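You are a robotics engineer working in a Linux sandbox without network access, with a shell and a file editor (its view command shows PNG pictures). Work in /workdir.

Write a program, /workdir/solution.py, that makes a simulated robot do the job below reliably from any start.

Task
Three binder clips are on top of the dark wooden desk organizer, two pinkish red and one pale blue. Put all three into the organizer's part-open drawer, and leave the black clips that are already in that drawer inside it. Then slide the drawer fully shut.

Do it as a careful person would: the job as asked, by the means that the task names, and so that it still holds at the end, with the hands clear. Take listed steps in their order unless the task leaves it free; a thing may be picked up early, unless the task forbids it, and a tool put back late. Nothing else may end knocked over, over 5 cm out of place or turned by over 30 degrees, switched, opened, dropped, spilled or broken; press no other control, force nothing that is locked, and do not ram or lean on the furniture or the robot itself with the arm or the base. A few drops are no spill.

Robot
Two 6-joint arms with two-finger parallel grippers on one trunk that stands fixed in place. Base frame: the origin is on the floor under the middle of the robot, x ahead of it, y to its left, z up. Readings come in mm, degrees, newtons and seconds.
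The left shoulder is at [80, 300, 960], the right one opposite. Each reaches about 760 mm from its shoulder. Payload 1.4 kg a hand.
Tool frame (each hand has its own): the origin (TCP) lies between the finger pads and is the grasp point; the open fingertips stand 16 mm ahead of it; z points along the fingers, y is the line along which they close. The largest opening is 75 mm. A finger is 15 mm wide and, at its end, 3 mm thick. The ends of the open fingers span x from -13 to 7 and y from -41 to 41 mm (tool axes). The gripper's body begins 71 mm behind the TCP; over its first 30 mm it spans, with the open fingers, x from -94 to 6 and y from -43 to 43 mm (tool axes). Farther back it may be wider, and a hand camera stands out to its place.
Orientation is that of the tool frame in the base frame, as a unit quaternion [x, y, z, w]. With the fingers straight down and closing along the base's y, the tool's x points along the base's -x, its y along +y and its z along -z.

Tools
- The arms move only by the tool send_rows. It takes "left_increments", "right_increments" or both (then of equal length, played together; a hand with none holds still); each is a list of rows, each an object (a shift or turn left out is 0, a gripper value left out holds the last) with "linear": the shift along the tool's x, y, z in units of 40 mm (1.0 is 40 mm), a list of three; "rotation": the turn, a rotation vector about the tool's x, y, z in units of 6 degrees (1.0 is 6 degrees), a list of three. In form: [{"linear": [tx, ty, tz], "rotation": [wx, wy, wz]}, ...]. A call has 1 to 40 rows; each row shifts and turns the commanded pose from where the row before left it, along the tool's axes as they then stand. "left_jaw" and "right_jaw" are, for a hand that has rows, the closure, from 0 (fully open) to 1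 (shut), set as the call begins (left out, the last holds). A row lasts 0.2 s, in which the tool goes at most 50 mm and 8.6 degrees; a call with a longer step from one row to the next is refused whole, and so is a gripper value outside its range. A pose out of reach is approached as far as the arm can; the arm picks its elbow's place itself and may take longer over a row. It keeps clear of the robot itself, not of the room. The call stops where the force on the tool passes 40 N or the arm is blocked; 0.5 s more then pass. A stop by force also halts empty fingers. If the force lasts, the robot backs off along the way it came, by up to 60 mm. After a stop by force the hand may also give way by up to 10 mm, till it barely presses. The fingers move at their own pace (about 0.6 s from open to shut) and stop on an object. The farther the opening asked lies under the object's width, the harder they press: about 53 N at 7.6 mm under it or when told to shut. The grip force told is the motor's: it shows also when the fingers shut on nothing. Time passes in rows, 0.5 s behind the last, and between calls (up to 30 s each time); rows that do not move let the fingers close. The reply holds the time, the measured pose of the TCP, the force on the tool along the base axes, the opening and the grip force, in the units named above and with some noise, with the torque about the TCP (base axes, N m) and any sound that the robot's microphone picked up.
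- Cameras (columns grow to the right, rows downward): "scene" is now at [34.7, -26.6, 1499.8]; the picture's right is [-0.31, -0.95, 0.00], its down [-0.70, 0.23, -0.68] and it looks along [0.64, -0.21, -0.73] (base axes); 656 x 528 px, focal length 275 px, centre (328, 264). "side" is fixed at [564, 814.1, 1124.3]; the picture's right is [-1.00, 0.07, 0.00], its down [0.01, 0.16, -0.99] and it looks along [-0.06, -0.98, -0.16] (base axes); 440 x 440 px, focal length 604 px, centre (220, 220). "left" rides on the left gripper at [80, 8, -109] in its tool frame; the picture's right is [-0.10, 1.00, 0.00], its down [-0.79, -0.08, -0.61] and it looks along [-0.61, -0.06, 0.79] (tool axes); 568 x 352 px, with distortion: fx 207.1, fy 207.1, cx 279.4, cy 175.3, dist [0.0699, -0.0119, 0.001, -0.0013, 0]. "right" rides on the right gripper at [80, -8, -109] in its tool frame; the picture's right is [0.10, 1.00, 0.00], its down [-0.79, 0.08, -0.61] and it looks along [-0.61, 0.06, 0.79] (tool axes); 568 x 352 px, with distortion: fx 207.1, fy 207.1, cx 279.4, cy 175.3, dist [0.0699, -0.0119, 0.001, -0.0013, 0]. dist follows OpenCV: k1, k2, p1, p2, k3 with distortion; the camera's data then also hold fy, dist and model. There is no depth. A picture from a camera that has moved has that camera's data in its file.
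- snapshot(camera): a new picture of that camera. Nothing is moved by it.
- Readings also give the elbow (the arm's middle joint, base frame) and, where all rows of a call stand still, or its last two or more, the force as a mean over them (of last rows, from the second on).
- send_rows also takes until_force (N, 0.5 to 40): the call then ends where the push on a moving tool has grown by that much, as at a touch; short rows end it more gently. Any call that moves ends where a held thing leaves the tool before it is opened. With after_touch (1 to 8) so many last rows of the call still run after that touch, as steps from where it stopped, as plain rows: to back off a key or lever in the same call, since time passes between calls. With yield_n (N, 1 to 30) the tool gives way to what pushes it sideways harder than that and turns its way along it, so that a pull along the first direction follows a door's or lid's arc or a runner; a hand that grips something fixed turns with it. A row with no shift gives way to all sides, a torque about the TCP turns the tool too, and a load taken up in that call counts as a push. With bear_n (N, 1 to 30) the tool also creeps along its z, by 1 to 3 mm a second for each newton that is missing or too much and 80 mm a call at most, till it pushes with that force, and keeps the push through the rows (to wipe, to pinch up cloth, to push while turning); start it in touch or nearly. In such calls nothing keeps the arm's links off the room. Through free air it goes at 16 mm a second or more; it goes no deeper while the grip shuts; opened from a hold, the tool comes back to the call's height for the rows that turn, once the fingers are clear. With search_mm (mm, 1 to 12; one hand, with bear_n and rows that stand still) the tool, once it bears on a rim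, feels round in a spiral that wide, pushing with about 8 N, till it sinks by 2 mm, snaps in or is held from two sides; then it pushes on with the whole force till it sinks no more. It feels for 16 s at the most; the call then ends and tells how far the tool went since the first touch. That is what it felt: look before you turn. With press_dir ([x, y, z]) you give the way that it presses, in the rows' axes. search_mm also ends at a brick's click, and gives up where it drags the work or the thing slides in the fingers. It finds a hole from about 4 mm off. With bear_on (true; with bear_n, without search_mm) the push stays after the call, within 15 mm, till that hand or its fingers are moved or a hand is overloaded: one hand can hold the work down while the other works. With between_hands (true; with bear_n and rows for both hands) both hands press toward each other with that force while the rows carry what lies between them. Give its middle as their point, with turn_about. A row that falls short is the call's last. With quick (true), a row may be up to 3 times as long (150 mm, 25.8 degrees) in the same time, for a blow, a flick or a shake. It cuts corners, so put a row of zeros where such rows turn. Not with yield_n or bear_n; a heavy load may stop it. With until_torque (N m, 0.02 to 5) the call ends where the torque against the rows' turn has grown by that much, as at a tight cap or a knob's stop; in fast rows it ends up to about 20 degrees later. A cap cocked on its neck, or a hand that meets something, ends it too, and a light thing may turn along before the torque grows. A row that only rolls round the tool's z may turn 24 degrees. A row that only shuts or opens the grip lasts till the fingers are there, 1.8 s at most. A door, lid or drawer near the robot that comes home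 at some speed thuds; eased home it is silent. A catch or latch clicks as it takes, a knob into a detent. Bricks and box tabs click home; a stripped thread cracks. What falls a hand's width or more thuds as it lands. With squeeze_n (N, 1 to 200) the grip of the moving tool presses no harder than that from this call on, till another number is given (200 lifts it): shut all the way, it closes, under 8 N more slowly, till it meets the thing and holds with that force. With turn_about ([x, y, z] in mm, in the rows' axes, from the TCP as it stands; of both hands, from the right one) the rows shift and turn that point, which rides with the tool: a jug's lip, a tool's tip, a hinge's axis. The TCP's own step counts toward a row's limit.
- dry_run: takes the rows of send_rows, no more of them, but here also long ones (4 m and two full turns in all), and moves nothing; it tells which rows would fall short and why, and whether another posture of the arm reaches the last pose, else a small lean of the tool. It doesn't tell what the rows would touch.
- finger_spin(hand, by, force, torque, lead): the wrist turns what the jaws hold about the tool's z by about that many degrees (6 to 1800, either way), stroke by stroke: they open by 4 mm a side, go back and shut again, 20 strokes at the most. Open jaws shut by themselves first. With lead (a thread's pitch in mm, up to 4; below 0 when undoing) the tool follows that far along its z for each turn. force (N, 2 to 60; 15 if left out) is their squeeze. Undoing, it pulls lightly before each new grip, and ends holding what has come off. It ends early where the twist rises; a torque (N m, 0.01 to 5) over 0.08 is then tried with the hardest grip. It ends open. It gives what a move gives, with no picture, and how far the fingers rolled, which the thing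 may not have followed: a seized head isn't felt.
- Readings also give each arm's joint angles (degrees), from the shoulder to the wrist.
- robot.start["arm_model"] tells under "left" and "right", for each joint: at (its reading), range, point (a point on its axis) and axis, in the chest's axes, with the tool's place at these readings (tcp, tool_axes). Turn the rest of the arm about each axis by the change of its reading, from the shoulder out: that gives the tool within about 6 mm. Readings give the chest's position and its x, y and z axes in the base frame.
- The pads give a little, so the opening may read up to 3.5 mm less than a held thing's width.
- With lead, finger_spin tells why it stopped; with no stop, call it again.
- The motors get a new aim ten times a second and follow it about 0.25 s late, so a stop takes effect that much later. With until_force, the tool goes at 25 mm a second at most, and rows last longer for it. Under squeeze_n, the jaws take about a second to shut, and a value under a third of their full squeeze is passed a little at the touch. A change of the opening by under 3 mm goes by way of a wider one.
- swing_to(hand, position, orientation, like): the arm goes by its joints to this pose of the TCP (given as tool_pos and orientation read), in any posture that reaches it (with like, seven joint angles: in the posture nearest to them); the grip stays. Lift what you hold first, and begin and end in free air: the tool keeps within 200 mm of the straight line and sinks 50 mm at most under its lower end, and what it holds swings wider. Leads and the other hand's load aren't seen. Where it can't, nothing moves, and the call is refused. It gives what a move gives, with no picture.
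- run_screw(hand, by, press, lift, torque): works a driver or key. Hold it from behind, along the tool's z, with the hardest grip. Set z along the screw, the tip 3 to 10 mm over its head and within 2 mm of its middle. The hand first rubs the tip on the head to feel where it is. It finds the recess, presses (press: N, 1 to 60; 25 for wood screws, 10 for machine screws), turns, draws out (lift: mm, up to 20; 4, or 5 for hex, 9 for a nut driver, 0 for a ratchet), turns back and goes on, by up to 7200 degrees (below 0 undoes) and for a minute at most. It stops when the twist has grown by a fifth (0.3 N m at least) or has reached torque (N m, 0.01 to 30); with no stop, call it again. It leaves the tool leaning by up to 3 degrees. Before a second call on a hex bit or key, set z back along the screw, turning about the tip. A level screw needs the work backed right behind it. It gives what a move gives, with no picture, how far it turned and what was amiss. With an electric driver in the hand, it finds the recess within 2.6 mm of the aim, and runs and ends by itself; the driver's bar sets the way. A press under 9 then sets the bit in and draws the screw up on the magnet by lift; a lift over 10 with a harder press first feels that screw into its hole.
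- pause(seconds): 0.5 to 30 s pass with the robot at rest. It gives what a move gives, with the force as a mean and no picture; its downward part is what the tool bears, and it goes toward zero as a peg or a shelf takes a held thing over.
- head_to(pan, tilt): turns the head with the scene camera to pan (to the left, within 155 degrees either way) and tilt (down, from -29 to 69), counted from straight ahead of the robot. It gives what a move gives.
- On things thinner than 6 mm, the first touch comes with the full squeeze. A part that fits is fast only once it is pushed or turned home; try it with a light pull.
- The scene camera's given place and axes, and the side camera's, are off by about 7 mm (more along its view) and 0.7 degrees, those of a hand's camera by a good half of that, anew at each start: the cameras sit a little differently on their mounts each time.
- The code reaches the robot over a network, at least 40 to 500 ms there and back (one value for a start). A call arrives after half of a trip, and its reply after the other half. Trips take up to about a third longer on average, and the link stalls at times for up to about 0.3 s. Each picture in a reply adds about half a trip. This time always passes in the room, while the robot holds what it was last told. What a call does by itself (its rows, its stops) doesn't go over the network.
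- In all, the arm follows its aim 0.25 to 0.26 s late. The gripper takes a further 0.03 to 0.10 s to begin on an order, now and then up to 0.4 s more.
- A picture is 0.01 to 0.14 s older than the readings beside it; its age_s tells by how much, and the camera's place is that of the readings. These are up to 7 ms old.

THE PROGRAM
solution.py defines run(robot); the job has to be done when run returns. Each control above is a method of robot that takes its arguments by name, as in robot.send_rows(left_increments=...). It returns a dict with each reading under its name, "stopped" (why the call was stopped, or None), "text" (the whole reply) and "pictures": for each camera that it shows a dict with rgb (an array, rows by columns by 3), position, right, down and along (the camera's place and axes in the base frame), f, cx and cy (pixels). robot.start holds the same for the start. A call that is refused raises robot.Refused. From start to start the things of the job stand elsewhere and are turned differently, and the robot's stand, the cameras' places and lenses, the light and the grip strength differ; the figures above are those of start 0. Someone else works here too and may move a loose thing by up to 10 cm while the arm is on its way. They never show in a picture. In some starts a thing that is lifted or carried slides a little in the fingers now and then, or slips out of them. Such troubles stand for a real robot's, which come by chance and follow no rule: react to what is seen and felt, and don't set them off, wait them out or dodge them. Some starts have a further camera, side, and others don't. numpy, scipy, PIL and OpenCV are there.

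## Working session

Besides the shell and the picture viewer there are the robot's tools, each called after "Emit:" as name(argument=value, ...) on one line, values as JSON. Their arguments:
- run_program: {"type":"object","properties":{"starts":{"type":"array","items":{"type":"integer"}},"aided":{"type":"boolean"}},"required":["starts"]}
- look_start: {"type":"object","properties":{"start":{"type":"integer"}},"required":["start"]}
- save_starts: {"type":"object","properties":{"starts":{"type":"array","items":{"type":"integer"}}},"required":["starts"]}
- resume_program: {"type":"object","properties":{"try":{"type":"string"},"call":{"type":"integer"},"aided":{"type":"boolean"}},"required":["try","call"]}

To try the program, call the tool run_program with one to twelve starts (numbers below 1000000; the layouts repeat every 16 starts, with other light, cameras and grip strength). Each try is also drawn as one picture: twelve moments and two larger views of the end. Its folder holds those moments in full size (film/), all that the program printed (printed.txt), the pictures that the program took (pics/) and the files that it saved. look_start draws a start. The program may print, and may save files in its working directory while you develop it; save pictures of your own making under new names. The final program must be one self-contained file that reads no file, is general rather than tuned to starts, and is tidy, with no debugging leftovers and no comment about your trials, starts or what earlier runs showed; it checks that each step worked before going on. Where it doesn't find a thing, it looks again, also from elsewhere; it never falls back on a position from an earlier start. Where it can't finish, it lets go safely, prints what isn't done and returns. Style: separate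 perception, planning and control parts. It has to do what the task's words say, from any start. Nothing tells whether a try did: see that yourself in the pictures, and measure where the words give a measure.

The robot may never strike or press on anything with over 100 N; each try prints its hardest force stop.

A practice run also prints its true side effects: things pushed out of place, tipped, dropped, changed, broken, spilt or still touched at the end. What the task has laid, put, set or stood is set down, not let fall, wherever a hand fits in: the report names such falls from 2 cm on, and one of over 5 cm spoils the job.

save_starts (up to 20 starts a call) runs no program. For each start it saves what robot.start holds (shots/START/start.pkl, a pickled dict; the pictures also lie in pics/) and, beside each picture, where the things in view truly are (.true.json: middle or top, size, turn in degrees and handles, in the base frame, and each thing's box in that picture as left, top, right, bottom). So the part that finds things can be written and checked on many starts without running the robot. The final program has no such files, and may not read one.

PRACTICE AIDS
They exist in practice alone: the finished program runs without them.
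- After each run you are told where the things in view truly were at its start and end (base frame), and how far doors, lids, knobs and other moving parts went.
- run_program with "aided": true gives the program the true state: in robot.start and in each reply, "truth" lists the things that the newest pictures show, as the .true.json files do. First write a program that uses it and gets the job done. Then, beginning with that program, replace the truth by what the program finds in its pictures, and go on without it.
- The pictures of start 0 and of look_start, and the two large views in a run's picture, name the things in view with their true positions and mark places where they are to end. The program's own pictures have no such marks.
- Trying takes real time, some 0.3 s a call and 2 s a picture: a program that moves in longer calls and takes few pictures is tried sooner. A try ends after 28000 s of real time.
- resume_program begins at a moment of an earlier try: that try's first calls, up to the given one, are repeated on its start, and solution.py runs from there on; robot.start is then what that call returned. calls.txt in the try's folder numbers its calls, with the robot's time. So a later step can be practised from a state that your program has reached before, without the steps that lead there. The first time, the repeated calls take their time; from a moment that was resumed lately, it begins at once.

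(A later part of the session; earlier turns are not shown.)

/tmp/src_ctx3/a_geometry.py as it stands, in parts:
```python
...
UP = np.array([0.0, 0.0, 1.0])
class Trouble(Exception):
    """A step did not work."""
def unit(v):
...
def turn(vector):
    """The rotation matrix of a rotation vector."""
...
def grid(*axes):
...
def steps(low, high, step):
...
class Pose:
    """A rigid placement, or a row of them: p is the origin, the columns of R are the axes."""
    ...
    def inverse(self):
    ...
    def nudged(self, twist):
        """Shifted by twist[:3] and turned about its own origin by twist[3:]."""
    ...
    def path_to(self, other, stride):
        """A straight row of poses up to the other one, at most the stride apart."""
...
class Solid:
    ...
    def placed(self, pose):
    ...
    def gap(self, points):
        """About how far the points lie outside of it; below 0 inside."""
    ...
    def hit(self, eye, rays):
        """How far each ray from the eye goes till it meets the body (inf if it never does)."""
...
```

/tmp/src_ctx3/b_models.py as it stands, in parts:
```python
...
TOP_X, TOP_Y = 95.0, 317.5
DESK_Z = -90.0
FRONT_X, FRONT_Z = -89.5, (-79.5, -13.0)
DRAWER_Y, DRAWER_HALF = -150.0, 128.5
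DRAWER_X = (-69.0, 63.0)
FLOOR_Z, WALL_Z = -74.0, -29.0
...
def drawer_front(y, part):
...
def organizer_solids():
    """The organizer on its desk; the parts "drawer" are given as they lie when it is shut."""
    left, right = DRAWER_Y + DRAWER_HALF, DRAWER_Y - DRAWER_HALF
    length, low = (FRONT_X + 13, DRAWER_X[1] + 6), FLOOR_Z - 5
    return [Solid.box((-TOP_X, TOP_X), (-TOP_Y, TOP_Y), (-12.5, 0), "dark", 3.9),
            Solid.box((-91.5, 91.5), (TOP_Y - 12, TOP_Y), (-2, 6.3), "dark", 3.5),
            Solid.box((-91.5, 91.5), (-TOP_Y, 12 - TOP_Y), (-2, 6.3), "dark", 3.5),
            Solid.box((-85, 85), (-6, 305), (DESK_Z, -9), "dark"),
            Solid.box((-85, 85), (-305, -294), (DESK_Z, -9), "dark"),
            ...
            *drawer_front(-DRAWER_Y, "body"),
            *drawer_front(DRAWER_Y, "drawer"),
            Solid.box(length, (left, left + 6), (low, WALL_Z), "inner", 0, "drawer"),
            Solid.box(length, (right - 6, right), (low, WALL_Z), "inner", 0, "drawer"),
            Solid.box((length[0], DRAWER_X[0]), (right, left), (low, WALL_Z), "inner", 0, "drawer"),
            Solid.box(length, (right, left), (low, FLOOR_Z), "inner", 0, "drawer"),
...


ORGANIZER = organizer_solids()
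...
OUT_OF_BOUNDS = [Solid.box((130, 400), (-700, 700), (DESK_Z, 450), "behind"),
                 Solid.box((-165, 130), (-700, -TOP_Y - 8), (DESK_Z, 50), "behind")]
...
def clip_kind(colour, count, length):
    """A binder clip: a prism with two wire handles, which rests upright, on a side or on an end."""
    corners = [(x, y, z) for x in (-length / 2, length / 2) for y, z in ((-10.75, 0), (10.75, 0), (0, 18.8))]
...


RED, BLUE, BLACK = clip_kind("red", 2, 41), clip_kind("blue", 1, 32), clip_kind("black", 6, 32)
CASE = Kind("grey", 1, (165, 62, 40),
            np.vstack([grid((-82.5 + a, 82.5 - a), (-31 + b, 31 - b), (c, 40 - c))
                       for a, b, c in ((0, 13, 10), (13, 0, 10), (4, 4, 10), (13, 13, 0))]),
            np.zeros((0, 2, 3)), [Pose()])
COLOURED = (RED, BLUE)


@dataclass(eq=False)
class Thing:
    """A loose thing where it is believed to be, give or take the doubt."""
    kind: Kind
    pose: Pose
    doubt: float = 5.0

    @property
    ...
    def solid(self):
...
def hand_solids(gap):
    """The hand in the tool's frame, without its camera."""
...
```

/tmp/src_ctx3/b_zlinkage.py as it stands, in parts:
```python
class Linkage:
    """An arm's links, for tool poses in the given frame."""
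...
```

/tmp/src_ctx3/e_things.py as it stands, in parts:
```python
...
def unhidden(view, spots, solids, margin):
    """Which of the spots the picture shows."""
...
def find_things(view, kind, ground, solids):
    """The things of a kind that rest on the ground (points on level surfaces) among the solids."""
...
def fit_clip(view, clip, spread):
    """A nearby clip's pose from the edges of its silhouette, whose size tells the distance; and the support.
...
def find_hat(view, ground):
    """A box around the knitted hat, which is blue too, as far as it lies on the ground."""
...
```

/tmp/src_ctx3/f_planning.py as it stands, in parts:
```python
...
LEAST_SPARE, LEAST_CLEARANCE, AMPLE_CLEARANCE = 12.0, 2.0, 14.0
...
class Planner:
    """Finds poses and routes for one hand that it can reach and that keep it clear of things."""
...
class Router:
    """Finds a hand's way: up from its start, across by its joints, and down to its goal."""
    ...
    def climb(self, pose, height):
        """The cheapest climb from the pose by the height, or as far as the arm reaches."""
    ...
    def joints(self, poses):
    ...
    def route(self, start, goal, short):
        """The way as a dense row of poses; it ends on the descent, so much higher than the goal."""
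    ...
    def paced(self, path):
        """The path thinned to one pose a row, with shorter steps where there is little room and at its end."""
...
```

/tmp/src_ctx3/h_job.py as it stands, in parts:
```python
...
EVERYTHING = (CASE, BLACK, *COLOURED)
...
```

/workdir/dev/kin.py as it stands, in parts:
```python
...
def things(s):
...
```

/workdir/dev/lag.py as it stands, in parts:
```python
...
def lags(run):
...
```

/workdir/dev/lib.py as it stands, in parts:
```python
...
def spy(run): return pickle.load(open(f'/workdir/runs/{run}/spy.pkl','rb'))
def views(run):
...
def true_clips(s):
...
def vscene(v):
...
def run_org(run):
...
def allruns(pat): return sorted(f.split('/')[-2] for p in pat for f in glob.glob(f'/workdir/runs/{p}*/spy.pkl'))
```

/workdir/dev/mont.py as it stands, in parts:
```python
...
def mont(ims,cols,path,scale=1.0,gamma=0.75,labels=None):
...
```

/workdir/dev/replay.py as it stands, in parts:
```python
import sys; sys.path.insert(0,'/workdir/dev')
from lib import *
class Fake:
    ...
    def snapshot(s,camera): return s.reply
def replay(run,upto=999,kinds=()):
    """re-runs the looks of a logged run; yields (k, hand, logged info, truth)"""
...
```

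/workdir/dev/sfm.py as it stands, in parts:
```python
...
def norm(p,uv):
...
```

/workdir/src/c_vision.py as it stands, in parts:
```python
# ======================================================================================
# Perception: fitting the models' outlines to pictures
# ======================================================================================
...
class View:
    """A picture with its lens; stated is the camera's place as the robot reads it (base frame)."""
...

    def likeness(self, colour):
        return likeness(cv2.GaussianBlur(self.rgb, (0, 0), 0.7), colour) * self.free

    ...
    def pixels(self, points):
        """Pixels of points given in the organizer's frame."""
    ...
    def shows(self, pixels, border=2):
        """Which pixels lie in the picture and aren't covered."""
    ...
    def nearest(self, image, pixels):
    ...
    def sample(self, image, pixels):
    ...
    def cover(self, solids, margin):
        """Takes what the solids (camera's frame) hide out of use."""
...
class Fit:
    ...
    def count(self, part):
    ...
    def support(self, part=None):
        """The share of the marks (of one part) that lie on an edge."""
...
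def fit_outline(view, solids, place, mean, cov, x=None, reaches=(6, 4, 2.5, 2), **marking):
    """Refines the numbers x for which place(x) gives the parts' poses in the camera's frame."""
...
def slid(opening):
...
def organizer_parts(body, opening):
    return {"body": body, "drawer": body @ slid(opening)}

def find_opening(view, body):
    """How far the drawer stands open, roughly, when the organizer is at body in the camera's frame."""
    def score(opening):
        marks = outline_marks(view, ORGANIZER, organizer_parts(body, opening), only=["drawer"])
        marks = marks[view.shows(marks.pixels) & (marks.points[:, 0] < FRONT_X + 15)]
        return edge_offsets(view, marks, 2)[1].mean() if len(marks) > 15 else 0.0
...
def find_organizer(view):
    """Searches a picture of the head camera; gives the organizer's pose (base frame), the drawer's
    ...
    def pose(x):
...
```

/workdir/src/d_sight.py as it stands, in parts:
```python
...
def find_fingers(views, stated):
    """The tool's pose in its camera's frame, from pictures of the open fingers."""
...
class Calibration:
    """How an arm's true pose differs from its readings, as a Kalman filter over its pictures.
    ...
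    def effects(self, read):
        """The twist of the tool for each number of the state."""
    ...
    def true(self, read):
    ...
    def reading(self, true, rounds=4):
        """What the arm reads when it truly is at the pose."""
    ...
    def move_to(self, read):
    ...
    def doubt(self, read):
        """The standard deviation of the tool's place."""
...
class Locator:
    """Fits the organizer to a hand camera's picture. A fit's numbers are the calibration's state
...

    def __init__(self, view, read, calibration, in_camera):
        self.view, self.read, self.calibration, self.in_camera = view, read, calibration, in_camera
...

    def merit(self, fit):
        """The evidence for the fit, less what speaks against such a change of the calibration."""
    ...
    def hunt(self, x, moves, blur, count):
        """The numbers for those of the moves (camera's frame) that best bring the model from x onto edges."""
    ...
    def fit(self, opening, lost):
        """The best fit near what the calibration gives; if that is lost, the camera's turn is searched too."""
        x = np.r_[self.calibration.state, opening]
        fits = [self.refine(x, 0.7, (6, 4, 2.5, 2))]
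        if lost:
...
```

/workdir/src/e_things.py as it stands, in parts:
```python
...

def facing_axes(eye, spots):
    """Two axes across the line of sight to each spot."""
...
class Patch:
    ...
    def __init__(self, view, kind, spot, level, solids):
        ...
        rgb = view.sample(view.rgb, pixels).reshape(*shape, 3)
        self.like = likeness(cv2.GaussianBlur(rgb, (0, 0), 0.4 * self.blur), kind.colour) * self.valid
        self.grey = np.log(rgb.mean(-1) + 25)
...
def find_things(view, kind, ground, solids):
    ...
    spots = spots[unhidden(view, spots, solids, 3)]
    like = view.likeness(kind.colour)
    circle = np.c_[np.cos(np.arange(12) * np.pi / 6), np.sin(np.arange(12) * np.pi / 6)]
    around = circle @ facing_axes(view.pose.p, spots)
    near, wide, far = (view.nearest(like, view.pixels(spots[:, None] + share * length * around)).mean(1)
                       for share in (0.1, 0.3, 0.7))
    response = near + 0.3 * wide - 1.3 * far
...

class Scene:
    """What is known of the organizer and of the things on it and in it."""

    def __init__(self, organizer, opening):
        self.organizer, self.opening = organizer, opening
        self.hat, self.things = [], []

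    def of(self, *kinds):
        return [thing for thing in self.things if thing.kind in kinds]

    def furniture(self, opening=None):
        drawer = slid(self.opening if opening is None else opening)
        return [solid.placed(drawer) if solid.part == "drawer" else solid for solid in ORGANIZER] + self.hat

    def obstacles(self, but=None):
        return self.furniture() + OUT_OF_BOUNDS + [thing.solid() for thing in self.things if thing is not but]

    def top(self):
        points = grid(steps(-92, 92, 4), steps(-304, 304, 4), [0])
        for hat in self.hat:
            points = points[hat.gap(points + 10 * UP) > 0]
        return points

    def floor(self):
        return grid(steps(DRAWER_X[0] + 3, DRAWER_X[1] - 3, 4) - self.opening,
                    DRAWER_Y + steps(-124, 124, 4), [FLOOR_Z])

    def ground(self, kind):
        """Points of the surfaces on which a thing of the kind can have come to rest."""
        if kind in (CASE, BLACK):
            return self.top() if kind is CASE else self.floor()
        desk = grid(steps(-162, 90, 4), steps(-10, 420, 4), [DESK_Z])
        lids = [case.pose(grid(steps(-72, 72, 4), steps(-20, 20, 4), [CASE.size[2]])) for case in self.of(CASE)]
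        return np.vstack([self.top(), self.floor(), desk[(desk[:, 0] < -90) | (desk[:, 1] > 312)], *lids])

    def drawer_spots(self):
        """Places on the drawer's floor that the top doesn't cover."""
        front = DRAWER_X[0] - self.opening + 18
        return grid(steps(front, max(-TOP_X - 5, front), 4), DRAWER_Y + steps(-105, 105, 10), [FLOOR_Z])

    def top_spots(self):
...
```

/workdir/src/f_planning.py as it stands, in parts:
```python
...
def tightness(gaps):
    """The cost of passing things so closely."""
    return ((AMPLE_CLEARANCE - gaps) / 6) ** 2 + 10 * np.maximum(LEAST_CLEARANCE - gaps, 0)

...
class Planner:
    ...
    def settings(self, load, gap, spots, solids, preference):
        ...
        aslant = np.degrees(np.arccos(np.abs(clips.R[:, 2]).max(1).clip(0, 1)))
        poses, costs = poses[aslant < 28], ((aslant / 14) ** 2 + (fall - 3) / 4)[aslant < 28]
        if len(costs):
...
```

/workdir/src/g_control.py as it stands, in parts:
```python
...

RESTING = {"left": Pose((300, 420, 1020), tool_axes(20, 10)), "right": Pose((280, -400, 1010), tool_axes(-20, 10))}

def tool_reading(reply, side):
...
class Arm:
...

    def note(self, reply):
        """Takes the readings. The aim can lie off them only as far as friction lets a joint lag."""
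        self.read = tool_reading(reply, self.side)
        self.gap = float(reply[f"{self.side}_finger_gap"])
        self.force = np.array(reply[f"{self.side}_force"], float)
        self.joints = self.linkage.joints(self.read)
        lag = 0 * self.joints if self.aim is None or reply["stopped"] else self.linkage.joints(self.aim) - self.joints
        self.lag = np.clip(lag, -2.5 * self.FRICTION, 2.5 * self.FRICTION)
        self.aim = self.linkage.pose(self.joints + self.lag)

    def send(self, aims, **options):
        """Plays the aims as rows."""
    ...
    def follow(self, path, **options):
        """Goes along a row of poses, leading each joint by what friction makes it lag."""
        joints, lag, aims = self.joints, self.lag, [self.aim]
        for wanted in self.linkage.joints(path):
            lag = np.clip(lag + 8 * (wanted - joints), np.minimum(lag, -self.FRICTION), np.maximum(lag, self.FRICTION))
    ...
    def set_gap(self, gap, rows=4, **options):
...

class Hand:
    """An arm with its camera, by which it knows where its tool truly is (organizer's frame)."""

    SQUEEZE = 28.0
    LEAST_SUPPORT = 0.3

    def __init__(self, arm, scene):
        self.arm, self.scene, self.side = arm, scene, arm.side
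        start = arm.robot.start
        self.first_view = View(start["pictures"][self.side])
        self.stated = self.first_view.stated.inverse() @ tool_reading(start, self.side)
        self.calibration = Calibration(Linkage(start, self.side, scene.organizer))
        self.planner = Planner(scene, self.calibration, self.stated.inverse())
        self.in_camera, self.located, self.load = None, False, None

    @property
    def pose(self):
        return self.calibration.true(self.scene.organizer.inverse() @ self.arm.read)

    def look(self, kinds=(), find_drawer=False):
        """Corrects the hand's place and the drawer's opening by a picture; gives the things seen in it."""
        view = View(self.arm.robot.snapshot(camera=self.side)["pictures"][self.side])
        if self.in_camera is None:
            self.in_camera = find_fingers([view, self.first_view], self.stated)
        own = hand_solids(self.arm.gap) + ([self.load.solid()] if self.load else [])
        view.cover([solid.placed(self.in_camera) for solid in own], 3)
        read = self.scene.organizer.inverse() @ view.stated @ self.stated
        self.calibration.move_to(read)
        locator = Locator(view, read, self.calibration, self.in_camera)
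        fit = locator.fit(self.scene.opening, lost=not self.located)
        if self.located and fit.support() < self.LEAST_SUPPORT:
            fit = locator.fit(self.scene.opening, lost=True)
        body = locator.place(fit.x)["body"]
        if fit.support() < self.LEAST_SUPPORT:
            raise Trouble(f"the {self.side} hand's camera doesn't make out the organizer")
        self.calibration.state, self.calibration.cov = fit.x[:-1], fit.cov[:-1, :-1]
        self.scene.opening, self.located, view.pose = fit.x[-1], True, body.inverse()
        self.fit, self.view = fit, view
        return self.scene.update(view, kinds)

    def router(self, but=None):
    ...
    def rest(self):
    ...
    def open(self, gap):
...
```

```bash
cd /workdir && python3 - <<'E'
def sub(f,*pairs):
    s=open(f).read()
    for a,b in pairs:
        assert s.count(a)==1,(f,a,s.count(a))
        s=s.replace(a,b)
    open(f,'w').write(s)
open('dev/sub.py','w').write('''def sub(f,*pairs):
    s=open(f).read()
    for a,b in pairs:
        assert s.count(a)==1,(f,a,s.count(a))
        s=s.replace(a,b)
    open(f,'w').write(s)
def between(f,a,b,new):
    s=open(f).read();assert s.count(a)==1,(a,s.count(a));i=s.index(a);j=s.index(b,i) if b else len(s)
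    open(f,'w').write(s[:i]+new+s[j:])
''')
exec(open('dev/sub.py').read())
sub('src/b_models.py',
 ('the parts "drawer" are given as they lie when it is shut.','the parts "drawer" and "face" (its front) are given as they lie when it is shut.'),
 ('*drawer_front(DRAWER_Y, "drawer")','*drawer_front(DRAWER_Y, "face")'),
 ('(right, left), (low, WALL_Z), "inner", 0, "drawer")','(right, left), (low, WALL_Z), "inner", 0, "face")'))
sub('src/c_vision.py',
 ('return {"body": body, "drawer": body @ slid(opening)}','return {"body": body, "drawer": body @ slid(opening), "face": body @ slid(opening)}'),
 ('only=["drawer"])\n        marks = marks[view.shows(marks.pixels) & (marks.points[:, 0] < FRONT_X + 15)]','only=["face"])\n        marks = marks[view.shows(marks.pixels)]'),
 ('''    def likeness(self, colour):
        return likeness(cv2.GaussianBlur(self.rgb, (0, 0), 0.7), colour) * self.free''',
  '''    def likeness(self, colour, shaded=False):
        return likeness(cv2.GaussianBlur(self.rgb, (0, 0), 0.7), colour, shaded) * self.free'''))
between('src/d_sight.py','    def __init__(self, view, read, calibration, in_camera):','    def merit(','''    def __init__(self, view, read, calibration, in_camera, opening_doubt):
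        self.view, self.read, self.calibration, self.in_camera = view, read, calibration, in_camera
        self.effects = calibration.effects(read)
        self.cov = np.diag(np.r_[0 * calibration.state, opening_doubt ** 2])
        self.cov[:-1, :-1] = calibration.cov

    def place(self, x):
        return organizer_parts(self.in_camera @ self.read.nudged(self.effects @ x[:-1]).inverse(), x[-1])

    def refine(self, x, reaches):
        return fit_outline(self.view, ORGANIZER, self.place, np.r_[self.calibration.state, x[-1]], self.cov, x, reaches)

''')
between('src/d_sight.py','        fits = [self.refine(x, 0.7, (6',None,'''        fits = [self.refine(x, (6, 4, 2.5, 2))]
        if lost:
            turns = turn(grid(steps(-11, 11, 1), steps(-11, 11, 1), steps(-10.5, 10.5, 1.5)))
            fits += [self.refine(start, (9, 7, 6, 4, 3, 2, 2)) for start in self.hunt(x, Pose(0 * turns[:, 0], turns), 2.0, 5)]
        x = max(fits, key=self.merit).x
        body = self.place(x)["body"]
        shifts = Pose().nudged(grid(steps(-6, 6, 3), steps(-18, 18, 2), steps(-6, 6, 3), [0], [0], (-1.5, 0, 1.5)))
        fits += [self.refine(np.r_[start[:-1], opening], (3, 2.5, 2, 2))
                 for start in self.hunt(x, body @ shifts @ body.inverse(), 1.2, 3)]
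        return self.with_drawer_found(max(fits, key=self.merit))

    def with_drawer_found(self, fit):
        """The fit, or a better one with another opening if the drawer's face isn't where it was taken to be."""
        if fit.count("face") < 15 or fit.support("face") > 0.5:
            return fit
        self.cov[-1, -1] = 4 ** 2
        other = self.refine(np.r_[fit.x[:-1], find_opening(self.view, self.place(fit.x)["body"])], (6, 4, 2.5, 2))
        return other if other.count("face") > 25 and other.support("face") > 0.65 else fit
''')
sub('src/g_control.py',('Locator(view, read, self.calibration, self.in_camera)','Locator(view, read, self.calibration, self.in_camera, self.scene.opening_doubt)'),
 ('def look(self, kinds=(), find_drawer=False)','def look(self, kinds=())'),
 ('        self.scene.opening, self.located, view.pose = fit.x[-1], True, body.inverse()\n','        self.scene.slide_drawer(fit.x[-1], np.sqrt(fit.cov[-1, -1]))\n        self.located, view.pose = True, body.inverse()\n'))

between('src/e_things.py','def likeness(','def facing_axes','''def likeness(rgb, colour, shaded=False):
    """How well each pixel has the colour, from 0 to 1; shaded is for the dim, brown light in the drawer."""
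    logs = np.log(rgb + 3)
    warm, cool, bright = logs[..., 0] - logs[..., 1], logs[..., 2] - logs[..., 1], logs.max(-1)
    if colour == "red":
        least, darkest = ((0.45, 0.45, 0.1), 3.3) if shaded else ((0.85, 0.52, 0.1), 3.8)
        margins = [(warm + cool - np.interp(bright, (3.8, 4.6, 5.4), least)) / 0.3,
                   (warm - cool - (0.4 + shaded * np.interp(bright, (4.2, 5.0), (0.9, 0)))) / 0.2,
                   (0.15 - cool) / 0.15, (bright - darkest) / 0.3]
    elif colour == "blue" and shaded:
        margins = [(cool + 0.05) / 0.2, (0.8 - warm) / 0.2]
    elif colour == "blue":
        margins = [(cool - warm + np.interp(bright, (3.4, 4.4), (0.0, 0.14))) / 0.2,
                   (0.75 - cool - warm) / 0.15]
    elif colour == "navy":
        margins = [(cool - warm) / 0.2]
    elif colour == "black":
        around = np.log(cv2.medianBlur(rgb.max(-1).astype(np.uint8), 61) + 3.0)
        margins = [np.maximum((cool - warm + 1.3) / 0.5, (around - bright - 0.38) / 0.25), (4.8 - bright) / 0.4]
    else:
        margins = [(0.36 - warm) / 0.12, (warm - cool + 0.05) / 0.15, (cool + 0.5) / 0.15]
    return np.clip(0.5 + np.min(margins, 0), 0, 1).astype(np.float32)


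''')
sub('src/e_things.py',
 ('0.4 * self.blur), kind.colour) * self.valid','0.4 * self.blur), kind.colour, abs(level - FLOOR_Z) < 1) * self.valid'),
 ('''    like = view.likeness(kind.colour)
    circle''','''    likes = np.dstack([view.likeness(kind.colour, shaded) for shaded in (False, True)])
    shaded = (np.abs(spots[:, 2] - rise - FLOOR_Z) < 1).astype(int)
    circle'''),
 ('''(view.nearest(like, view.pixels(spots[:, None] + share * length * around)).mean(1)
                       for share''','''(view.nearest(likes, view.pixels(spots[:, None] + share * length * around))
                       .mean(1)[np.arange(len(spots)), shaded] for share'''))
between('src/e_things.py','class Scene:',None,'''class Scene:
    """What is known of the organizer and of the things on it and in it."""

    def __init__(self, organizer, opening):
        self.organizer, self.opening, self.opening_doubt = organizer, opening, 5.0
        self.hat, self.things = [], []
        self.untouched = True

    def of(self, *kinds):
        return [thing for thing in self.things if thing.kind in kinds]

    def furniture(self, opening=None):
        drawer = slid(self.opening if opening is None else opening)
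        return [solid if solid.part == "body" else solid.placed(drawer) for solid in ORGANIZER] + self.hat

    def obstacles(self, but=None):
        return self.furniture() + OUT_OF_BOUNDS + [thing.solid() for thing in self.things if thing is not but]

    def top(self):
        points = grid(steps(-92, 92, 4), steps(-304, 304, 4), [0])
        for hat in self.hat:
            points = points[hat.gap(points + 10 * UP) > 0]
        return points

    def floor(self):
        """The drawer's floor, as far as light gets in."""
        return grid(steps(DRAWER_X[0] + 3 - self.opening, -60, 4), DRAWER_Y + steps(-124, 124, 4), [FLOOR_Z])

    def ground(self, kind):
        """Points of the surfaces on which a thing of the kind can have come to rest."""
        if kind is BLACK:
            return self.floor()
        if kind is CASE or self.untouched:
            return self.top()
        desk = grid(steps(-162, 90, 4), steps(-10, 420, 4), [DESK_Z])
        lids = [case.pose(grid(steps(-72, 72, 4), steps(-20, 20, 4), [CASE.size[2]])) for case in self.of(CASE)]
        return np.vstack([self.top(), self.floor(), desk[(desk[:, 0] < -90) | (desk[:, 1] > 312)], *lids])

    def drawer_spots(self):
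        """Places on the drawer's floor that the top doesn't cover."""
        front = DRAWER_X[0] - self.opening + 18
        return grid(steps(front, max(-TOP_X - 5, front), 4), DRAWER_Y + steps(-105, 105, 7), [FLOOR_Z])

    def top_spots(self):
        return grid(steps(-60, 20, 20), steps(0, 240, 20), [0])

    def sheltered(self, places):
        """Which of the places lie well above the top or the open drawer."""
        x, y = places[:, 0], places[:, 1]
        over_drawer = (x > DRAWER_X[0] - self.opening) & (x < 0) & (np.abs(y - DRAWER_Y) < DRAWER_HALF - 10)
        return over_drawer | (np.abs(x) < TOP_X - 15) & (np.abs(y) < TOP_Y - 20)

    def in_drawer(self, thing):
        x, y, z = thing.middle
        return x + self.opening > DRAWER_X[0] - 5 and abs(y - DRAWER_Y) < DRAWER_HALF + 3 and z < WALL_Z

    def slide_drawer(self, opening, doubt):
        for thing in filter(self.in_drawer, self.things):
            thing.pose = slid(opening - self.opening) @ thing.pose
        self.opening, self.opening_doubt = opening, max(doubt, 0.7)

    def forget(self, thing):
        self.things = [other for other in self.things if other is not thing]

    def believed(self, kind):
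        """The best attested things of the kind, no more than there are."""
        return sorted(self.of(kind), key=lambda thing: thing.doubt + 4 * (not thing.expected))[:kind.count]

    def all_found(self):
        return all(len(self.believed(kind)) == kind.count for kind in COLOURED)

    def outside(self):
        return [clip for kind in COLOURED for clip in self.believed(kind) if not self.in_drawer(clip)]

    def sightings(self, view, kind):
        """What the picture shows of the kind, without look-alikes that are known to be something else."""
        solids = self.furniture() + [case.solid() for case in self.of(CASE) if kind is not CASE]
        ground = self.ground(kind)
        if kind is BLUE:
            for hat in self.hat:
                ground = ground[np.isinf(hat.hit(view.pose.p, unit(ground + 10 * UP - view.pose.p)))]
        others = [thing for thing in self.things if thing.kind not in (kind, CASE) and self.in_drawer(thing)]
        return [found for found in find_things(view, kind, ground, solids)
                if all(np.linalg.norm(found.middle - other.middle) > 14 for other in others)]

    def update(self, view, kinds):
        """Takes in what the picture shows of the kinds: new, moved and missing things. Gives those seen."""
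        seen = []
        for kind in kinds:
            unmatched = self.of(kind)
            if kind is CASE and unmatched and self.presence(view, unmatched[0]) > 0.7:
                continue
            for found in self.sightings(view, kind)[:1 if kind is CASE else None]:
                misses = [np.linalg.norm(thing.middle - found.middle) for thing in unmatched]
                if min(misses, default=np.inf) < 0.55 * kind.size[0] + found.doubt:
                    seen.append(unmatched.pop(int(np.argmin(misses))))
                    if found.doubt < max(1.25 * seen[-1].doubt, 0.4 * min(misses)):
                        seen[-1].pose, seen[-1].doubt = found.pose, found.doubt
                else:
                    seen.append(replace(found, expected=found.level > -1 and found.level < 1))
                    self.things.append(seen[-1])
            for thing in unmatched:
                if self.presence(view, thing) < 0.3:
                    self.forget(thing)
        return seen

    def presence(self, view, thing):
        """How much of the thing's place has its colour, or 1 if the place isn't in full view."""
        inner = thing.pose(0.6 * thing.kind.corners + 0.4 * thing.kind.corners.mean(0))
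        others = self.furniture() + [other.solid() for other in self.things if other is not thing]
        shown = unhidden(view, inner, others, 3)
        if shown.mean() < 0.8:
            return 1.0
        like = view.likeness(thing.kind.colour, self.in_drawer(thing))
        if self.in_drawer(thing):
            like = np.maximum(like, view.likeness("black"))
        return view.nearest(like, view.pixels(inner[shown])).mean()
''')
sub('src/b_models.py',('''    """A loose thing where it is believed to be, give or take the doubt."""''','''    """A loose thing where it is believed to be, give or take the doubt. It is expected where it
    was put, and anywhere on the top."""'''),('    doubt: float = 5.0\n','    doubt: float = 3.0\n    expected: bool = True\n'))
E
cat > /tmp/r2.py <<'E'
import sys; sys.path.insert(0,'/workdir/dev')
from replay import *
from multiprocessing import Pool
B0=[(-10,-180.6),(-10,-60.5),(10,-120),(11,-240)]
def one(run):
    O=run_org(run);out=[];E=[];last={};n={}
    V=views(run)
    for k,h,i,tr,t in replay(run):
        v=h.view;sc=vscene(V[k]);sc.opening=h.scene.opening;sc.untouched=False
        sc.things=[Thing(CASE,Pose((-45,-105.3,0),turn([0,0,-86.4])))];
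        if k==0:
            hv=[View(r['pictures']['scene']) for nm,kw,r in spy(run) if nm=='snapshot' and kw['camera']=='scene'][0];hv.pose=Pose(*i['org']).inverse()@hv.stated;hat=find_hat(hv,sc.top())
        sc.hat=hat
        T=[(O.inverse()(x['centre']),x['size'][0]) for x in tr if x['name']=='binder clip']+[(np.array([x-sc.opening,y,-56]),32) for x,y in B0]
        if abs(sc.opening-i['op'])>2: out.append('%d op %.0f(%.0f)'%(k,sc.opening,i['op']))
        if sc.opening<50: continue
        for kind in (RED,BLUE,BLACK):
            for f in sc.sightings(v,kind):
                c=f.pose((0,0,18));ok=[(p,l) for p,l in T if (l>36)==(kind is RED) and (kind is not BLUE or min(np.hypot(p[0]+sc.opening-x,p[1]-y) for x,y in B0)>8)]
                d=min([c-p for p,l in ok],key=np.linalg.norm,default=np.full(3,99))
                key=kind.colour+('D' if c[2]<-30 else '')
                if np.linalg.norm(d)>15: out.append('%d%s F %s%s d%.0f'%(k,h.side[0],kind.colour[:3],c.round().astype(int),f.doubt))
                else: n.setdefault(key,[]).append(np.linalg.norm(d[:2]))
    return run+' '+' '.join('%s n%d m%.1f x%.0f'%(k,len(v),np.median(v),max(v)) for k,v in sorted(n.items()))+'\n    '+'; '.join(out)
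for o in Pool(2).map(one,allruns(sys.argv[1:])): print(o)
E
OMP_NUM_THREADS=1 python3 /tmp/r2.py 010 011 | cut -c1-1500
```

```text
15 the left hand's camera doesn't make out the organizer
010_start0 blackD n35 m1.7 x14 blue n9 m2.5 x9 blueD n2 m2.0 x2 red n13 m1.5 x3 redD n6 m2.7 x8
    5l F bla[ -87 -219  -64] d3; 15l F bla[ -56 -219  -64] d5
011_start20 blackD n72 m1.9 x15 blue n13 m3.4 x9 blueD n6 m1.9 x7 red n12 m4.6 x15 redD n12 m2.9 x11
    2l F bla[-102 -149  -56] d3; 2l F bla[-86 -76 -58] d5; 2l F bla[ -80 -202  -56] d5; 5r F blu[ -77 -288   18] d5; 5r F bla[ -55 -142  -64] d4; 7r F blu[ -78 -277   18] d5; 13 op 106(79); 14 op 106(79); 16 op 105(79); 16l F blu[-162 -204  -56] d7; 16l F bla[-153 -213  -58] d5; 17 op 105(79); 17l F blu[-30  68  18] d5; 17l F bla[-165 -259  -56] d11; 18 op 105(79); 18l F blu[-164 -189  -56] d9; 18l F bla[ -98 -221  -56] d5; 18l F bla[-162 -185  -56] d6; 18l F bla[-165 -262  -56] d9; 19 op 105(79); 20 op 105(79); 21 op 105(79); 22 op 105(79); 23 op 105(79); 23r F blu[-76  16  10] d4; 24 op 105(79); 24l F bla[-161 -271  -56] d10; 25 op 105(86); 25l F bla[ -97 -103  -56] d3; 25l F bla[-114 -163  -56] d4; 25l F bla[ -97 -218  -56] d5; 25l F bla[-162 -260  -56] d7; 26 op 105(86); 26l F blu[-22  66  18] d5; 26l F bla[-165 -257  -56] d9; 27 op 105(86); 27l F blu[-162 -166  -56] d7; 27l F bla[-114 -162  -56] d4; 27l F bla[-161 -166  -56] d4; 27l F bla[ -98 -216  -56] d5; 27l F bla[-165 -256  -56] d9; 28 op 105(86); 28l F blu[-15  65  18] d5; 28l F bla[-114 -164  -56] d5; 28l F bla[-152 -237  -64] d8; 29 op 105(86); 29l F bla[-163 -160  -56] d4; 29l F bla[-115 -163  -56] d4; 29l F bla[ -99 -218  -56] d5; 29l F bla[-165 -257  -56] d8; 30 op 105(86); 31 op 105(86); 33r F bla[ -66 -263  -56] d10; 34r F bla[-111 -125  -58] d4; 36r F bla[-157 -228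  -56] d7; 39l F red[-143  -42  -64] d5; 39l F blu[-153 -102  -58] d4; 39l F bla[-119 -165  -56] d3; 39l F bla[-132 -105  -58] d3; 39l F bla[ -97
011_start21 blackD n32 m1.9 x10 blue n6 m1.7 x3 red n16 m2.3 x14
    11r F blu[ -71 -288   18] d9; 11r F bla[ -61 -272  -56] d10; 15r F red[ 50 147  18] d10; 15r F bla[ -59 -275  -56] d5; 17r F bla[ -59 -275  -56] d5
011_start23 blackD n39 m1.5 x10 blue n4 m1.7 x3 blueD n1 m2.1 x2 red n14 m2.2 x8 redD n4 m1.2 x4
    4r F red[ 16 136  18] d9; 14l F red[ 12 138  18] d4; 15 op 79(83); 15l F bla[ -94 -161  -56] d6; 15l F bla[-123 -222  -56] d7; 16l F bla[-121 -228  -56] d10; 17 op 69(83); 17l F bla[-120 -225  -56] d6; 17l F bla[ -93 -166  -56] d7; 18 op 69(83); 19 op 69(83)
011_start26 blackD n36 m1.6 x7 blue n3 m1.7 x3 blueD n2 m1.1 x2 red n22 m2.9 x10 redD n4 m1.3 x2
    15r F blu[-68 -42  56] d10
```

```bash
cd /workdir && cat > /tmp/v1.py <<'E'
import sys; sys.path.insert(0,'/workdir/dev')
from lib import *
ims=[];L=[]
for run,k,p in [('011_start20',5,(-77,-288,8)),('011_start20',17,(-30,68,8)),('011_start20',23,(-76,16,8)),('011_start23',4,(16,136,8)),('011_start23',14,(12,138,8)),('011_start23',17,(-120,-225,-66))]:
    v=views(run)[k];im=v.rgb.astype(np.uint8).copy();px=v.pixels(np.array(p,float));print(run,k,v.sample(cv2.GaussianBlur(v.rgb,(0,0),2),px[None]).round())
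    cv2.circle(im,tuple(px.astype(int)),14,(0,255,0),1);ims.append(im[::-1,::-1]);L.append('%s %d'%(run[4:],k))
mont(ims,3,'v/a.png',labels=L)
E
python3 /tmp/v1.py
```

```text
011_start20 5 [[62. 65. 75.]]
011_start20 17 [[45. 39. 48.]]
011_start20 23 [[ 63.  85. 141.]]
011_start23 4 [[178.  38.  26.]]
011_start23 14 [[173.  39.  28.]]
011_start23 17 [[36. 20. 17.]]
```

View /workdir/v/a.png

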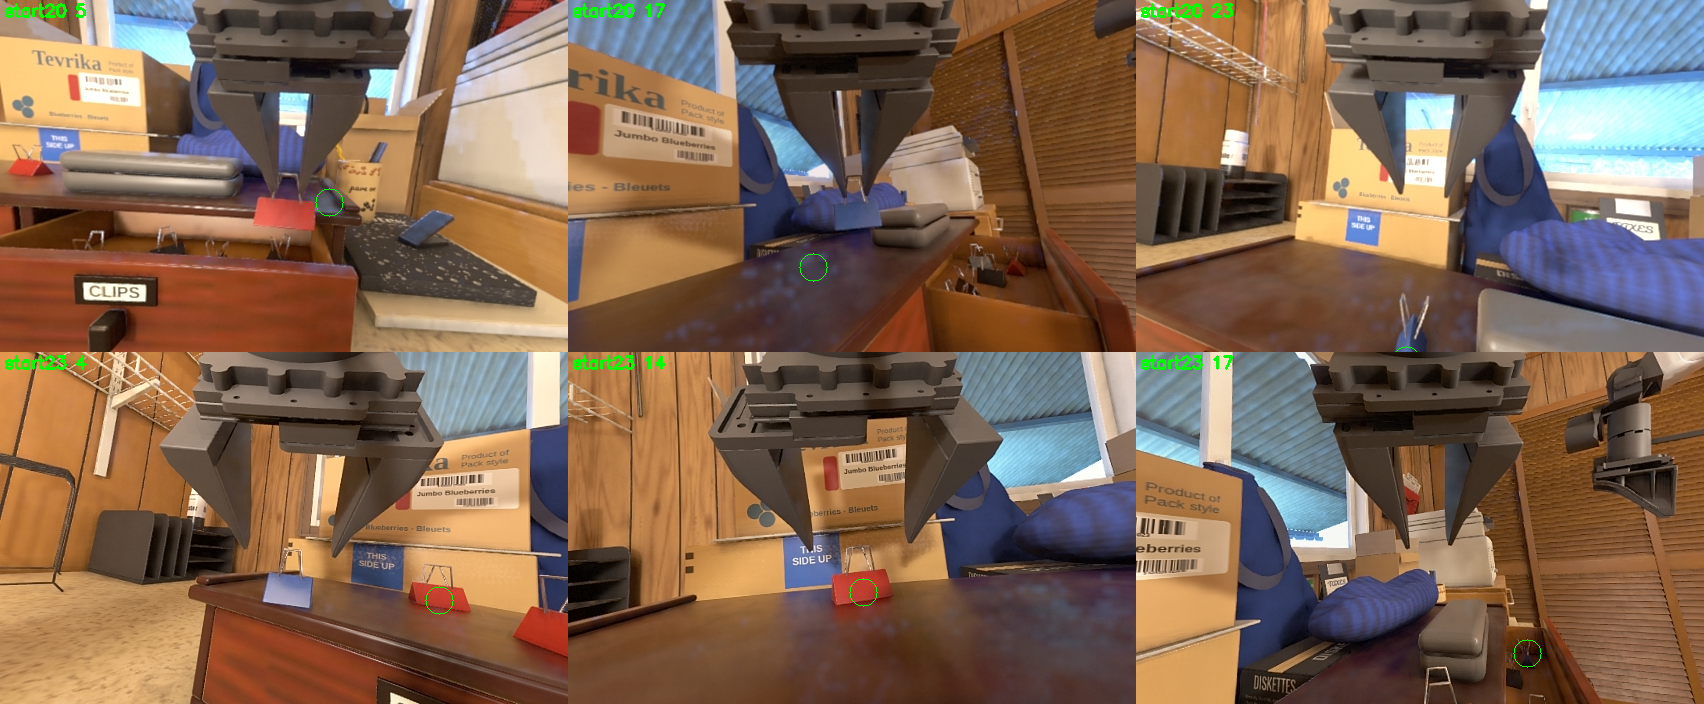

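```bash
cd /workdir && cat > /tmp/c2.py <<'E'
import sys; sys.path.insert(0,'/workdir/dev')
from lib import *
rows=[]
for run in allruns(['010','011']):
    O=run_org(run);o=[]
    for k,v in enumerate(views(run)):
        sc=vscene(v)
        for t in sc.of(BLUE):
            if abs(t.level)>1 or t.pose.p[1]<0 or t.doubt>5.1: continue
            inner=t.pose(0.45*t.kind.corners+0.55*t.kind.corners.mean(0))
            if unhidden(v,inner,sc.furniture()+[x.solid() for x in sc.things if x is not t],3).mean()<0.9: continue
            c=v.sample(cv2.GaussianBlur(v.rgb,(0,0),.7),v.pixels(inner));c=c[np.argsort(c[:,2]/c[:,0])[-3]]
            o.append('%d:%s%.2f'%(k,c.round().astype(int),np.log((c[2]+3)/(c[0]+3))))
    print(run[4:],*o[:7])
for s in range(16):
    st=start(s);v=View(st['pictures']['scene']);O,op,sup=find_organizer(v)
    P=[p for c,p in true_clips(s) if c=='blue'][0];px=v.pixels(P((0,0,8))[None]+grid((-6,-3,0,3,6),(-6,-3,0,3,6),[0]))
    c=v.sample(cv2.GaussianBlur(v.rgb,(0,0),.7),px);c=c[np.argsort(c[:,2]/c[:,0])[-6]];print(s,c.round().astype(int),'%.2f'%np.log((c[2]+3)/(c[0]+3)),end='; ')
E
python3 /tmp/c2.py
```

```text
start0 3:[34 49 86]0.87 8:[ 47  60 103]0.75 13:[33 43 74]0.74 14:[43 53 85]0.64
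start20 14:[38 48 83]0.73 15:[31 41 74]0.82 19:[ 77  97 159]0.71 20:[ 63  80 135]0.74 24:[39 47 80]0.67 25:[40 47 79]0.65 26:[30 40 68]0.76
start21 0:[ 55  71 117]0.72 2:[123 122 149]0.19 8:[ 54  70 119]0.76 9:[ 61  77 128]0.72 13:[145 140 155]0.06 14:[ 97  99 135]0.32
start23 0:[129 131 174]0.29 2:[116 117 150]0.25 3:[155 147 171]0.10 4:[141 138 171]0.19
start26 0:[41 43 71]0.52 3:[39 47 76]0.64 4:[49 56 85]0.53
0 [29 40 72] 0.87; 1 [39 50 88] 0.78; 2 [24 29 52] 0.71; 3 [18 21 36] 0.63; 4 [27 38 67] 0.84; 5 [128 122 140] 0.09; 6 [24 33 60] 0.85; 7 [111 114 147] 0.27; 8 [63 70 95] 0.40; 9 [30 43 77] 0.88; 10 [23 27 50] 0.71; 11 [46 53 82] 0.55; 12 [59 61 87] 0.36; 13 [33 40 70] 0.71; 14 [ 69  78 126] 0.59; 15 [ 76  82 119] 0.43; 
```

```bash
cd /workdir && cat > /tmp/s1.py <<'E'
import sys; sys.path.insert(0,'/workdir/dev')
from lag import *
# for small moves: per joint, change of aim vs movement, and lag before/after
R=[]
for run in allruns(['010','011']):
    for h,rows in lags(run).items():
        L=np.array([A[-1]-qn for A,q,qn,j in rows])
        print(run[4:],h[0],'lag median',np.median(L,0),'p10',np.percentile(L,10,0),'p90',np.percentile(L,90,0))
E
python3 /tmp/s1.py; python3 - <<'E'
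import re,glob,numpy as np
P=[]
for f in glob.glob('/workdir/runs/01[01]*/trace.txt'):
    prev=None
    for l in open(f):
        m=re.match(r'   go (\d+) .* err \[(.*?)\]',l)
        if m:
            e=np.linalg.norm([float(x) for x in m[2].split()])
            if prev is not None and int(m[1])<=6 and prev<8 and abs(int(m[1])-(prev/1.2+1))<1.1: P.append((prev,e))
            prev=e
        else: prev=None
P=np.array(P)
for a,b in ((1.8,2.5),(2.5,3.5),(3.5,4.5),(4.5,8)):
    m=(P[:,0]>=a)&(P[:,0]<b);print(a,b,m.sum(),np.percentile(P[m,1],(25,50,75,90)).round(1))
E
```

```text
start0 l lag median [-0.02  0.3  -0.21 -0.18 -0.02 -0.07] p10 [-0.23 -0.83 -0.81 -0.9  -0.45 -0.32] p90 [0.28 0.99 0.42 0.46 0.4  0.41]
start0 r lag median [ 0.03  0.04 -0.19 -0.03  0.06  0.14] p10 [-0.29 -0.81 -0.64 -0.59 -0.36 -0.37] p90 [0.31 0.84 0.43 0.56 0.46 0.48]
start20 l lag median [ 0.04  0.12  0.33 -0.31 -0.11 -0.06] p10 [-0.17 -1.09 -0.53 -1.15 -0.32 -0.25] p90 [0.28 1.1  1.22 0.34 0.49 0.28]
start20 r lag median [-0.02  0.44  0.13 -0.32 -0.09  0.03] p10 [-0.22 -0.62 -0.48 -0.86 -0.39 -0.34] p90 [0.22 0.83 0.78 0.38 0.34 0.34]
start21 l lag median [-0.17  0.19  0.44 -0.35 -0.19 -0.05] p10 [-0.22 -0.76 -0.25 -0.84 -0.35 -0.2 ] p90 [0.12 0.61 0.67 0.25 0.18 0.21]
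start21 r lag median [-0.03  0.2  -0.08  0.04  0.15  0.09] p10 [-0.22 -0.83 -1.06 -0.6  -0.26 -0.19] p90 [0.42 0.72 0.42 0.95 0.65 0.5 ]
start23 l lag median [ 0.08  0.24 -0.09  0.14 -0.   -0.09] p10 [-0.18 -0.67 -0.74 -0.54 -0.29 -0.35] p90 [0.24 0.77 0.46 0.58 0.29 0.34]
start23 r lag median [ 0.03 -0.03 -0.12  0.14  0.09  0.04] p10 [-0.17 -0.79 -1.42 -0.59 -0.2  -0.32] p90 [0.26 0.81 0.59 0.83 0.35 0.29]
start26 l lag median [ 0.01  0.43  0.05 -0.11 -0.02 -0.07] p10 [-0.17 -0.97 -0.95 -0.81 -0.37 -0.39] p90 [0.23 1.01 0.7  0.66 0.31 0.27]
start26 r lag median [ 0.05  0.29 -0.06 -0.02 -0.1   0.19] p10 [-0.16 -0.84 -0.54 -0.68 -0.47 -0.23] p90 [0.22 0.6  0.39 0.42 0.27 0.4 ]
1.8 2.5 14 [1.6 2.6 3.4 4.9]
2.5 3.5 16 [1.7 2.2 3.3 4.4]
3.5 4.5 14 [1.9 3.3 3.8 4.2]
4.5 8 6 [2.9 2.9 4.5 7.8]
```

```bash
cd /workdir && python3 - <<'E'
exec(open('dev/sub.py').read())
sub('src/e_things.py',
 ('''        margins = [(cool - warm + np.interp(bright, (3.4, 4.4), (0.0, 0.14))) / 0.2,
                   (0.75 - cool - warm) / 0.15]''','''        margins = [(cool - warm - np.interp(bright, (4.4, 4.9), (0.2, -0.14))) / 0.2, (0.75 - cool - warm) / 0.15]'''),
 ('''        return self.furniture() + OUT_OF_BOUNDS + [thing.solid() for thing in self.things if thing is not but]''',
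  '''        things = [thing for kind in EVERYTHING for thing in self.believed(kind) if thing is not but]
        return self.furniture() + OUT_OF_BOUNDS + [thing.solid() for thing in things]'''),
 ('expected=found.level > -1 and found.level < 1','expected=abs(found.level) < 1'))
sub('src/b_models.py',('COLOURED = (RED, BLUE)\n','COLOURED = (RED, BLUE)\nEVERYTHING = (CASE, *COLOURED, BLACK)\n'))
sub('src/d_sight.py',('other.support("face") > 0.65 else','min(other.support("face"), other.support()) > 0.6 else'))
sub('src/f_planning.py',
 ('10 * np.maximum(LEAST_CLEARANCE - gaps, 0)','(np.maximum(6 - gaps, 0) / 1.5) ** 2'),
 ('(aslant / 14) ** 2','(aslant / 20) ** 2'))

between('src/g_control.py','    def note(self, reply):','    def send(','''    def note(self, reply):
        """Takes the readings. Where the arm was stopped or fell short, it aims anew at where it is."""
        self.read = tool_reading(reply, self.side)
        self.gap = float(reply[f"{self.side}_finger_gap"])
        if self.aim is None or reply["stopped"] or "out of reach" in reply["text"]:
            self.aim = self.read

''')
sub('src/g_control.py',('''        joints, lag, aims = self.joints, self.lag, [self.aim]
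''','''        joints, aims = self.linkage.joints(self.read), [self.aim]
        lag = np.clip(self.linkage.joints(self.aim) - joints, -2 * self.FRICTION, 2 * self.FRICTION)
'''))
between('src/g_control.py','class Hand:',None,'''class Hand:
    """An arm with its camera, by which it knows where its tool truly is (organizer's frame)."""

    SQUEEZE = 28.0
    LEAST_SUPPORT = 0.3

    def __init__(self, arm, scene):
        self.arm, self.scene, self.side = arm, scene, arm.side
        start = arm.robot.start
        self.first_view = View(start["pictures"][self.side])
        self.stated = self.first_view.stated.inverse() @ tool_reading(start, self.side)
        self.calibration = Calibration(Linkage(start, self.side, scene.organizer))
        self.planner = Planner(scene, self.calibration, self.stated.inverse())
        self.in_camera, self.located, self.load = None, False, None

    @property
    def pose(self):
        return self.calibration.true(self.scene.organizer.inverse() @ self.arm.read)

    def look(self):
        """Takes a picture, and corrects by it the hand's place, its load's and the drawer's opening."""
        view = View(self.arm.robot.snapshot(camera=self.side)["pictures"][self.side])
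        if self.in_camera is None:
            self.in_camera = find_fingers([view, self.first_view], self.stated)
        view.cover([solid.placed(self.in_camera) for solid in hand_solids(self.arm.gap)], 3)
        if self.load:
            view.pose = self.in_camera.inverse()
            self.load = fit_clip(view, self.load, (8, 1.5, 8, 2, 8, 2)) or self.load
            view.cover([self.load.solid().placed(self.in_camera)], 3)
        self.locate(view)
        return view

    def locate(self, view):
        read = self.scene.organizer.inverse() @ view.stated @ self.stated
        self.calibration.move_to(read)
        locator = Locator(view, read, self.calibration, self.in_camera, self.scene.opening_doubt)
        fit = locator.fit(self.scene.opening, lost=not self.located)
        if self.located and fit.support() < self.LEAST_SUPPORT:
            fit = locator.fit(self.scene.opening, lost=True)
        if fit.support() >= self.LEAST_SUPPORT:
            self.calibration.state, self.calibration.cov = fit.x[:-1], fit.cov[:-1, :-1]
            self.scene.slide_drawer(fit.x[-1], np.sqrt(fit.cov[-1, -1]))
            self.located = True
        elif not self.located:
            raise Trouble(f"the {self.side} hand's camera doesn't make out the organizer")
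        view.pose = self.calibration.true(read) @ self.in_camera.inverse()

    def router(self, but=None):
        checks = self.planner.checks(self.arm.gap, self.scene.obstacles(but), self.load)
        return Router(self.planner, checks, laden=self.load is not None)

    def follow(self, path):
        self.arm.follow(self.scene.organizer @ self.calibration.reading(path))
        if self.load and self.arm.gap < EMPTY_GAP:
            raise Trouble("the clip slipped out of the fingers")

    def move(self, goal, short=0.0):
        """Goes to the goal, or stops so much short of it on the way down."""
        router = self.router()
        self.follow(router.paced(router.route(self.pose, goal, short)))

    def arrive(self, goal):
        """Goes to the goal and makes up for what friction leaves of the way; tells whether it got there."""
        self.move(goal)
        for _ in range(2):
            if np.linalg.norm(self.pose.p - goal.p) > 2.8:
                self.follow(self.pose.path_to(goal, 1.2))
        return np.linalg.norm(self.pose.p - goal.p) < 6.5

    def rise(self, height, but=None):
        router = self.router(but)
        self.follow(router.paced(router.climb(self.pose, height)))

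    def rest(self):
        resting = self.scene.organizer.inverse() @ RESTING[self.side]
        if np.linalg.norm(self.arm.read.p - RESTING[self.side].p) > 40:
            self.move(self.calibration.true(resting))

    def open(self, gap):
        self.load = None
        if abs(self.arm.gap - gap) > 3:
            self.arm.set_gap(gap)

    def grip(self):
        """Shuts the fingers; tells whether they hold something."""
        self.arm.set_gap(0, rows=8, squeeze_n=self.SQUEEZE)
        return self.arm.gap > EMPTY_GAP
''')
sub('src/g_control.py',('RESTING = {','EMPTY_GAP = 6.0\nRESTING = {'))
E
sed -n '/^def fit_clip/,/^def find_hat/p' src/e_things.py; cat dev/held.py; ls /tmp/*.py | tr '\n' ' '; grep -l fit_clip /tmp/*.py dev/*.py
```

```text
def fit_clip(view, clip, spread):
    """A nearby clip's pose from the edges of its silhouette, whose size tells the distance; and the support.

    The spread is how far the clip may be off in shift and turn, in the organizer's axes."""
    camera, body = view.pose.inverse(), [Solid(clip.kind.corners, "grey", part="loose")]

    def place(x):
        return {"loose": camera @ clip.pose.nudged(x)}

    marks = outline_marks(view, body, place(np.zeros(6)), 2.5)
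    sight = unit(clip.middle - view.pose.p)
    shifts = grid(steps(-12, 12, 3), steps(-10, 10, 1), steps(-14, 14, 1)) @ [sight, *facing_axes(view.pose.p, clip.middle)]
    pixels = view.project(place(np.zeros(6))["loose"](marks.points) + (shifts @ view.pose.R)[:, None])
    inside, outside = pixels - 1.5 * marks.normals, pixels + 1.5 * marks.normals
    edges = np.tanh(np.linalg.norm(view.nearest(view.tint, outside) - view.nearest(view.tint, inside), axis=-1) / 25)
    scores = (edges * view.nearest(view.likeness(clip.kind.colour), inside - marks.normals)).mean(1)
    x = np.r_[shifts[(scores - 0.01 * ((shifts / spread[:3]) ** 2).sum(1)).argmax()], 0, 0, 0]
    fit = fit_outline(view, body, place, np.zeros(6), np.diag(np.square(spread)), x, reaches=(3, 2, 1.5), spacing=1.5)
    return clip.pose.nudged(fit.x), min(fit.support(), 1.5 * scores.max())


def find_hat(view, ground):
import sys; sys.path.insert(0,'/workdir/dev')
from lib import *
np.set_printoptions(precision=1)
ims=[];lab=[]
for run in allruns(sys.argv[1:]):
    O=run_org(run);print(run,end=':');last=-9
    for k,v in enumerate(views(run)):
        if v.info.get('load'):
            c,p,R=v.info['load'];T=Pose(*v.info['tool']);P=T@Pose(p,R);e=P((0,0,18))
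            t=min(tclips(v,O),key=lambda t:np.linalg.norm(t[0]-e));H=turn(UP*heading_of(T.R[:,2]))
            if k!=last+1:
                Q,s=fit_clip(v,Thing(KIND[c],P),np.array([7,7,5,4,4,4.]))
                print('\n  ',v.info['side'][0],c[0],'w%.0f'%v.info['gap'],'V%d'%k,(t[0]-e)@H,'->',(t[0]-Q((0,0,18)))@H,'s%.2f'%s,'yaw%.0f'%wrap(t[2]-heading_of(Q.R[:,0]),180),'tilt%d/%.0f'%(t[3],np.degrees(np.arccos(Q.R[2,2]))),end='')
            last=k
    print()
/tmp/c1.py /tmp/c2.py /tmp/r1.py /tmp/r2.py /tmp/s1.py /tmp/t.py /tmp/t1.py /tmp/t10.py /tmp/t11.py /tmp/t2.py /tmp/t3.py /tmp/t4.py /tmp/t5.py /tmp/t6.py /tmp/t7.py /tmp/t8.py /tmp/t9.py /tmp/v1.py dev/held.py
```

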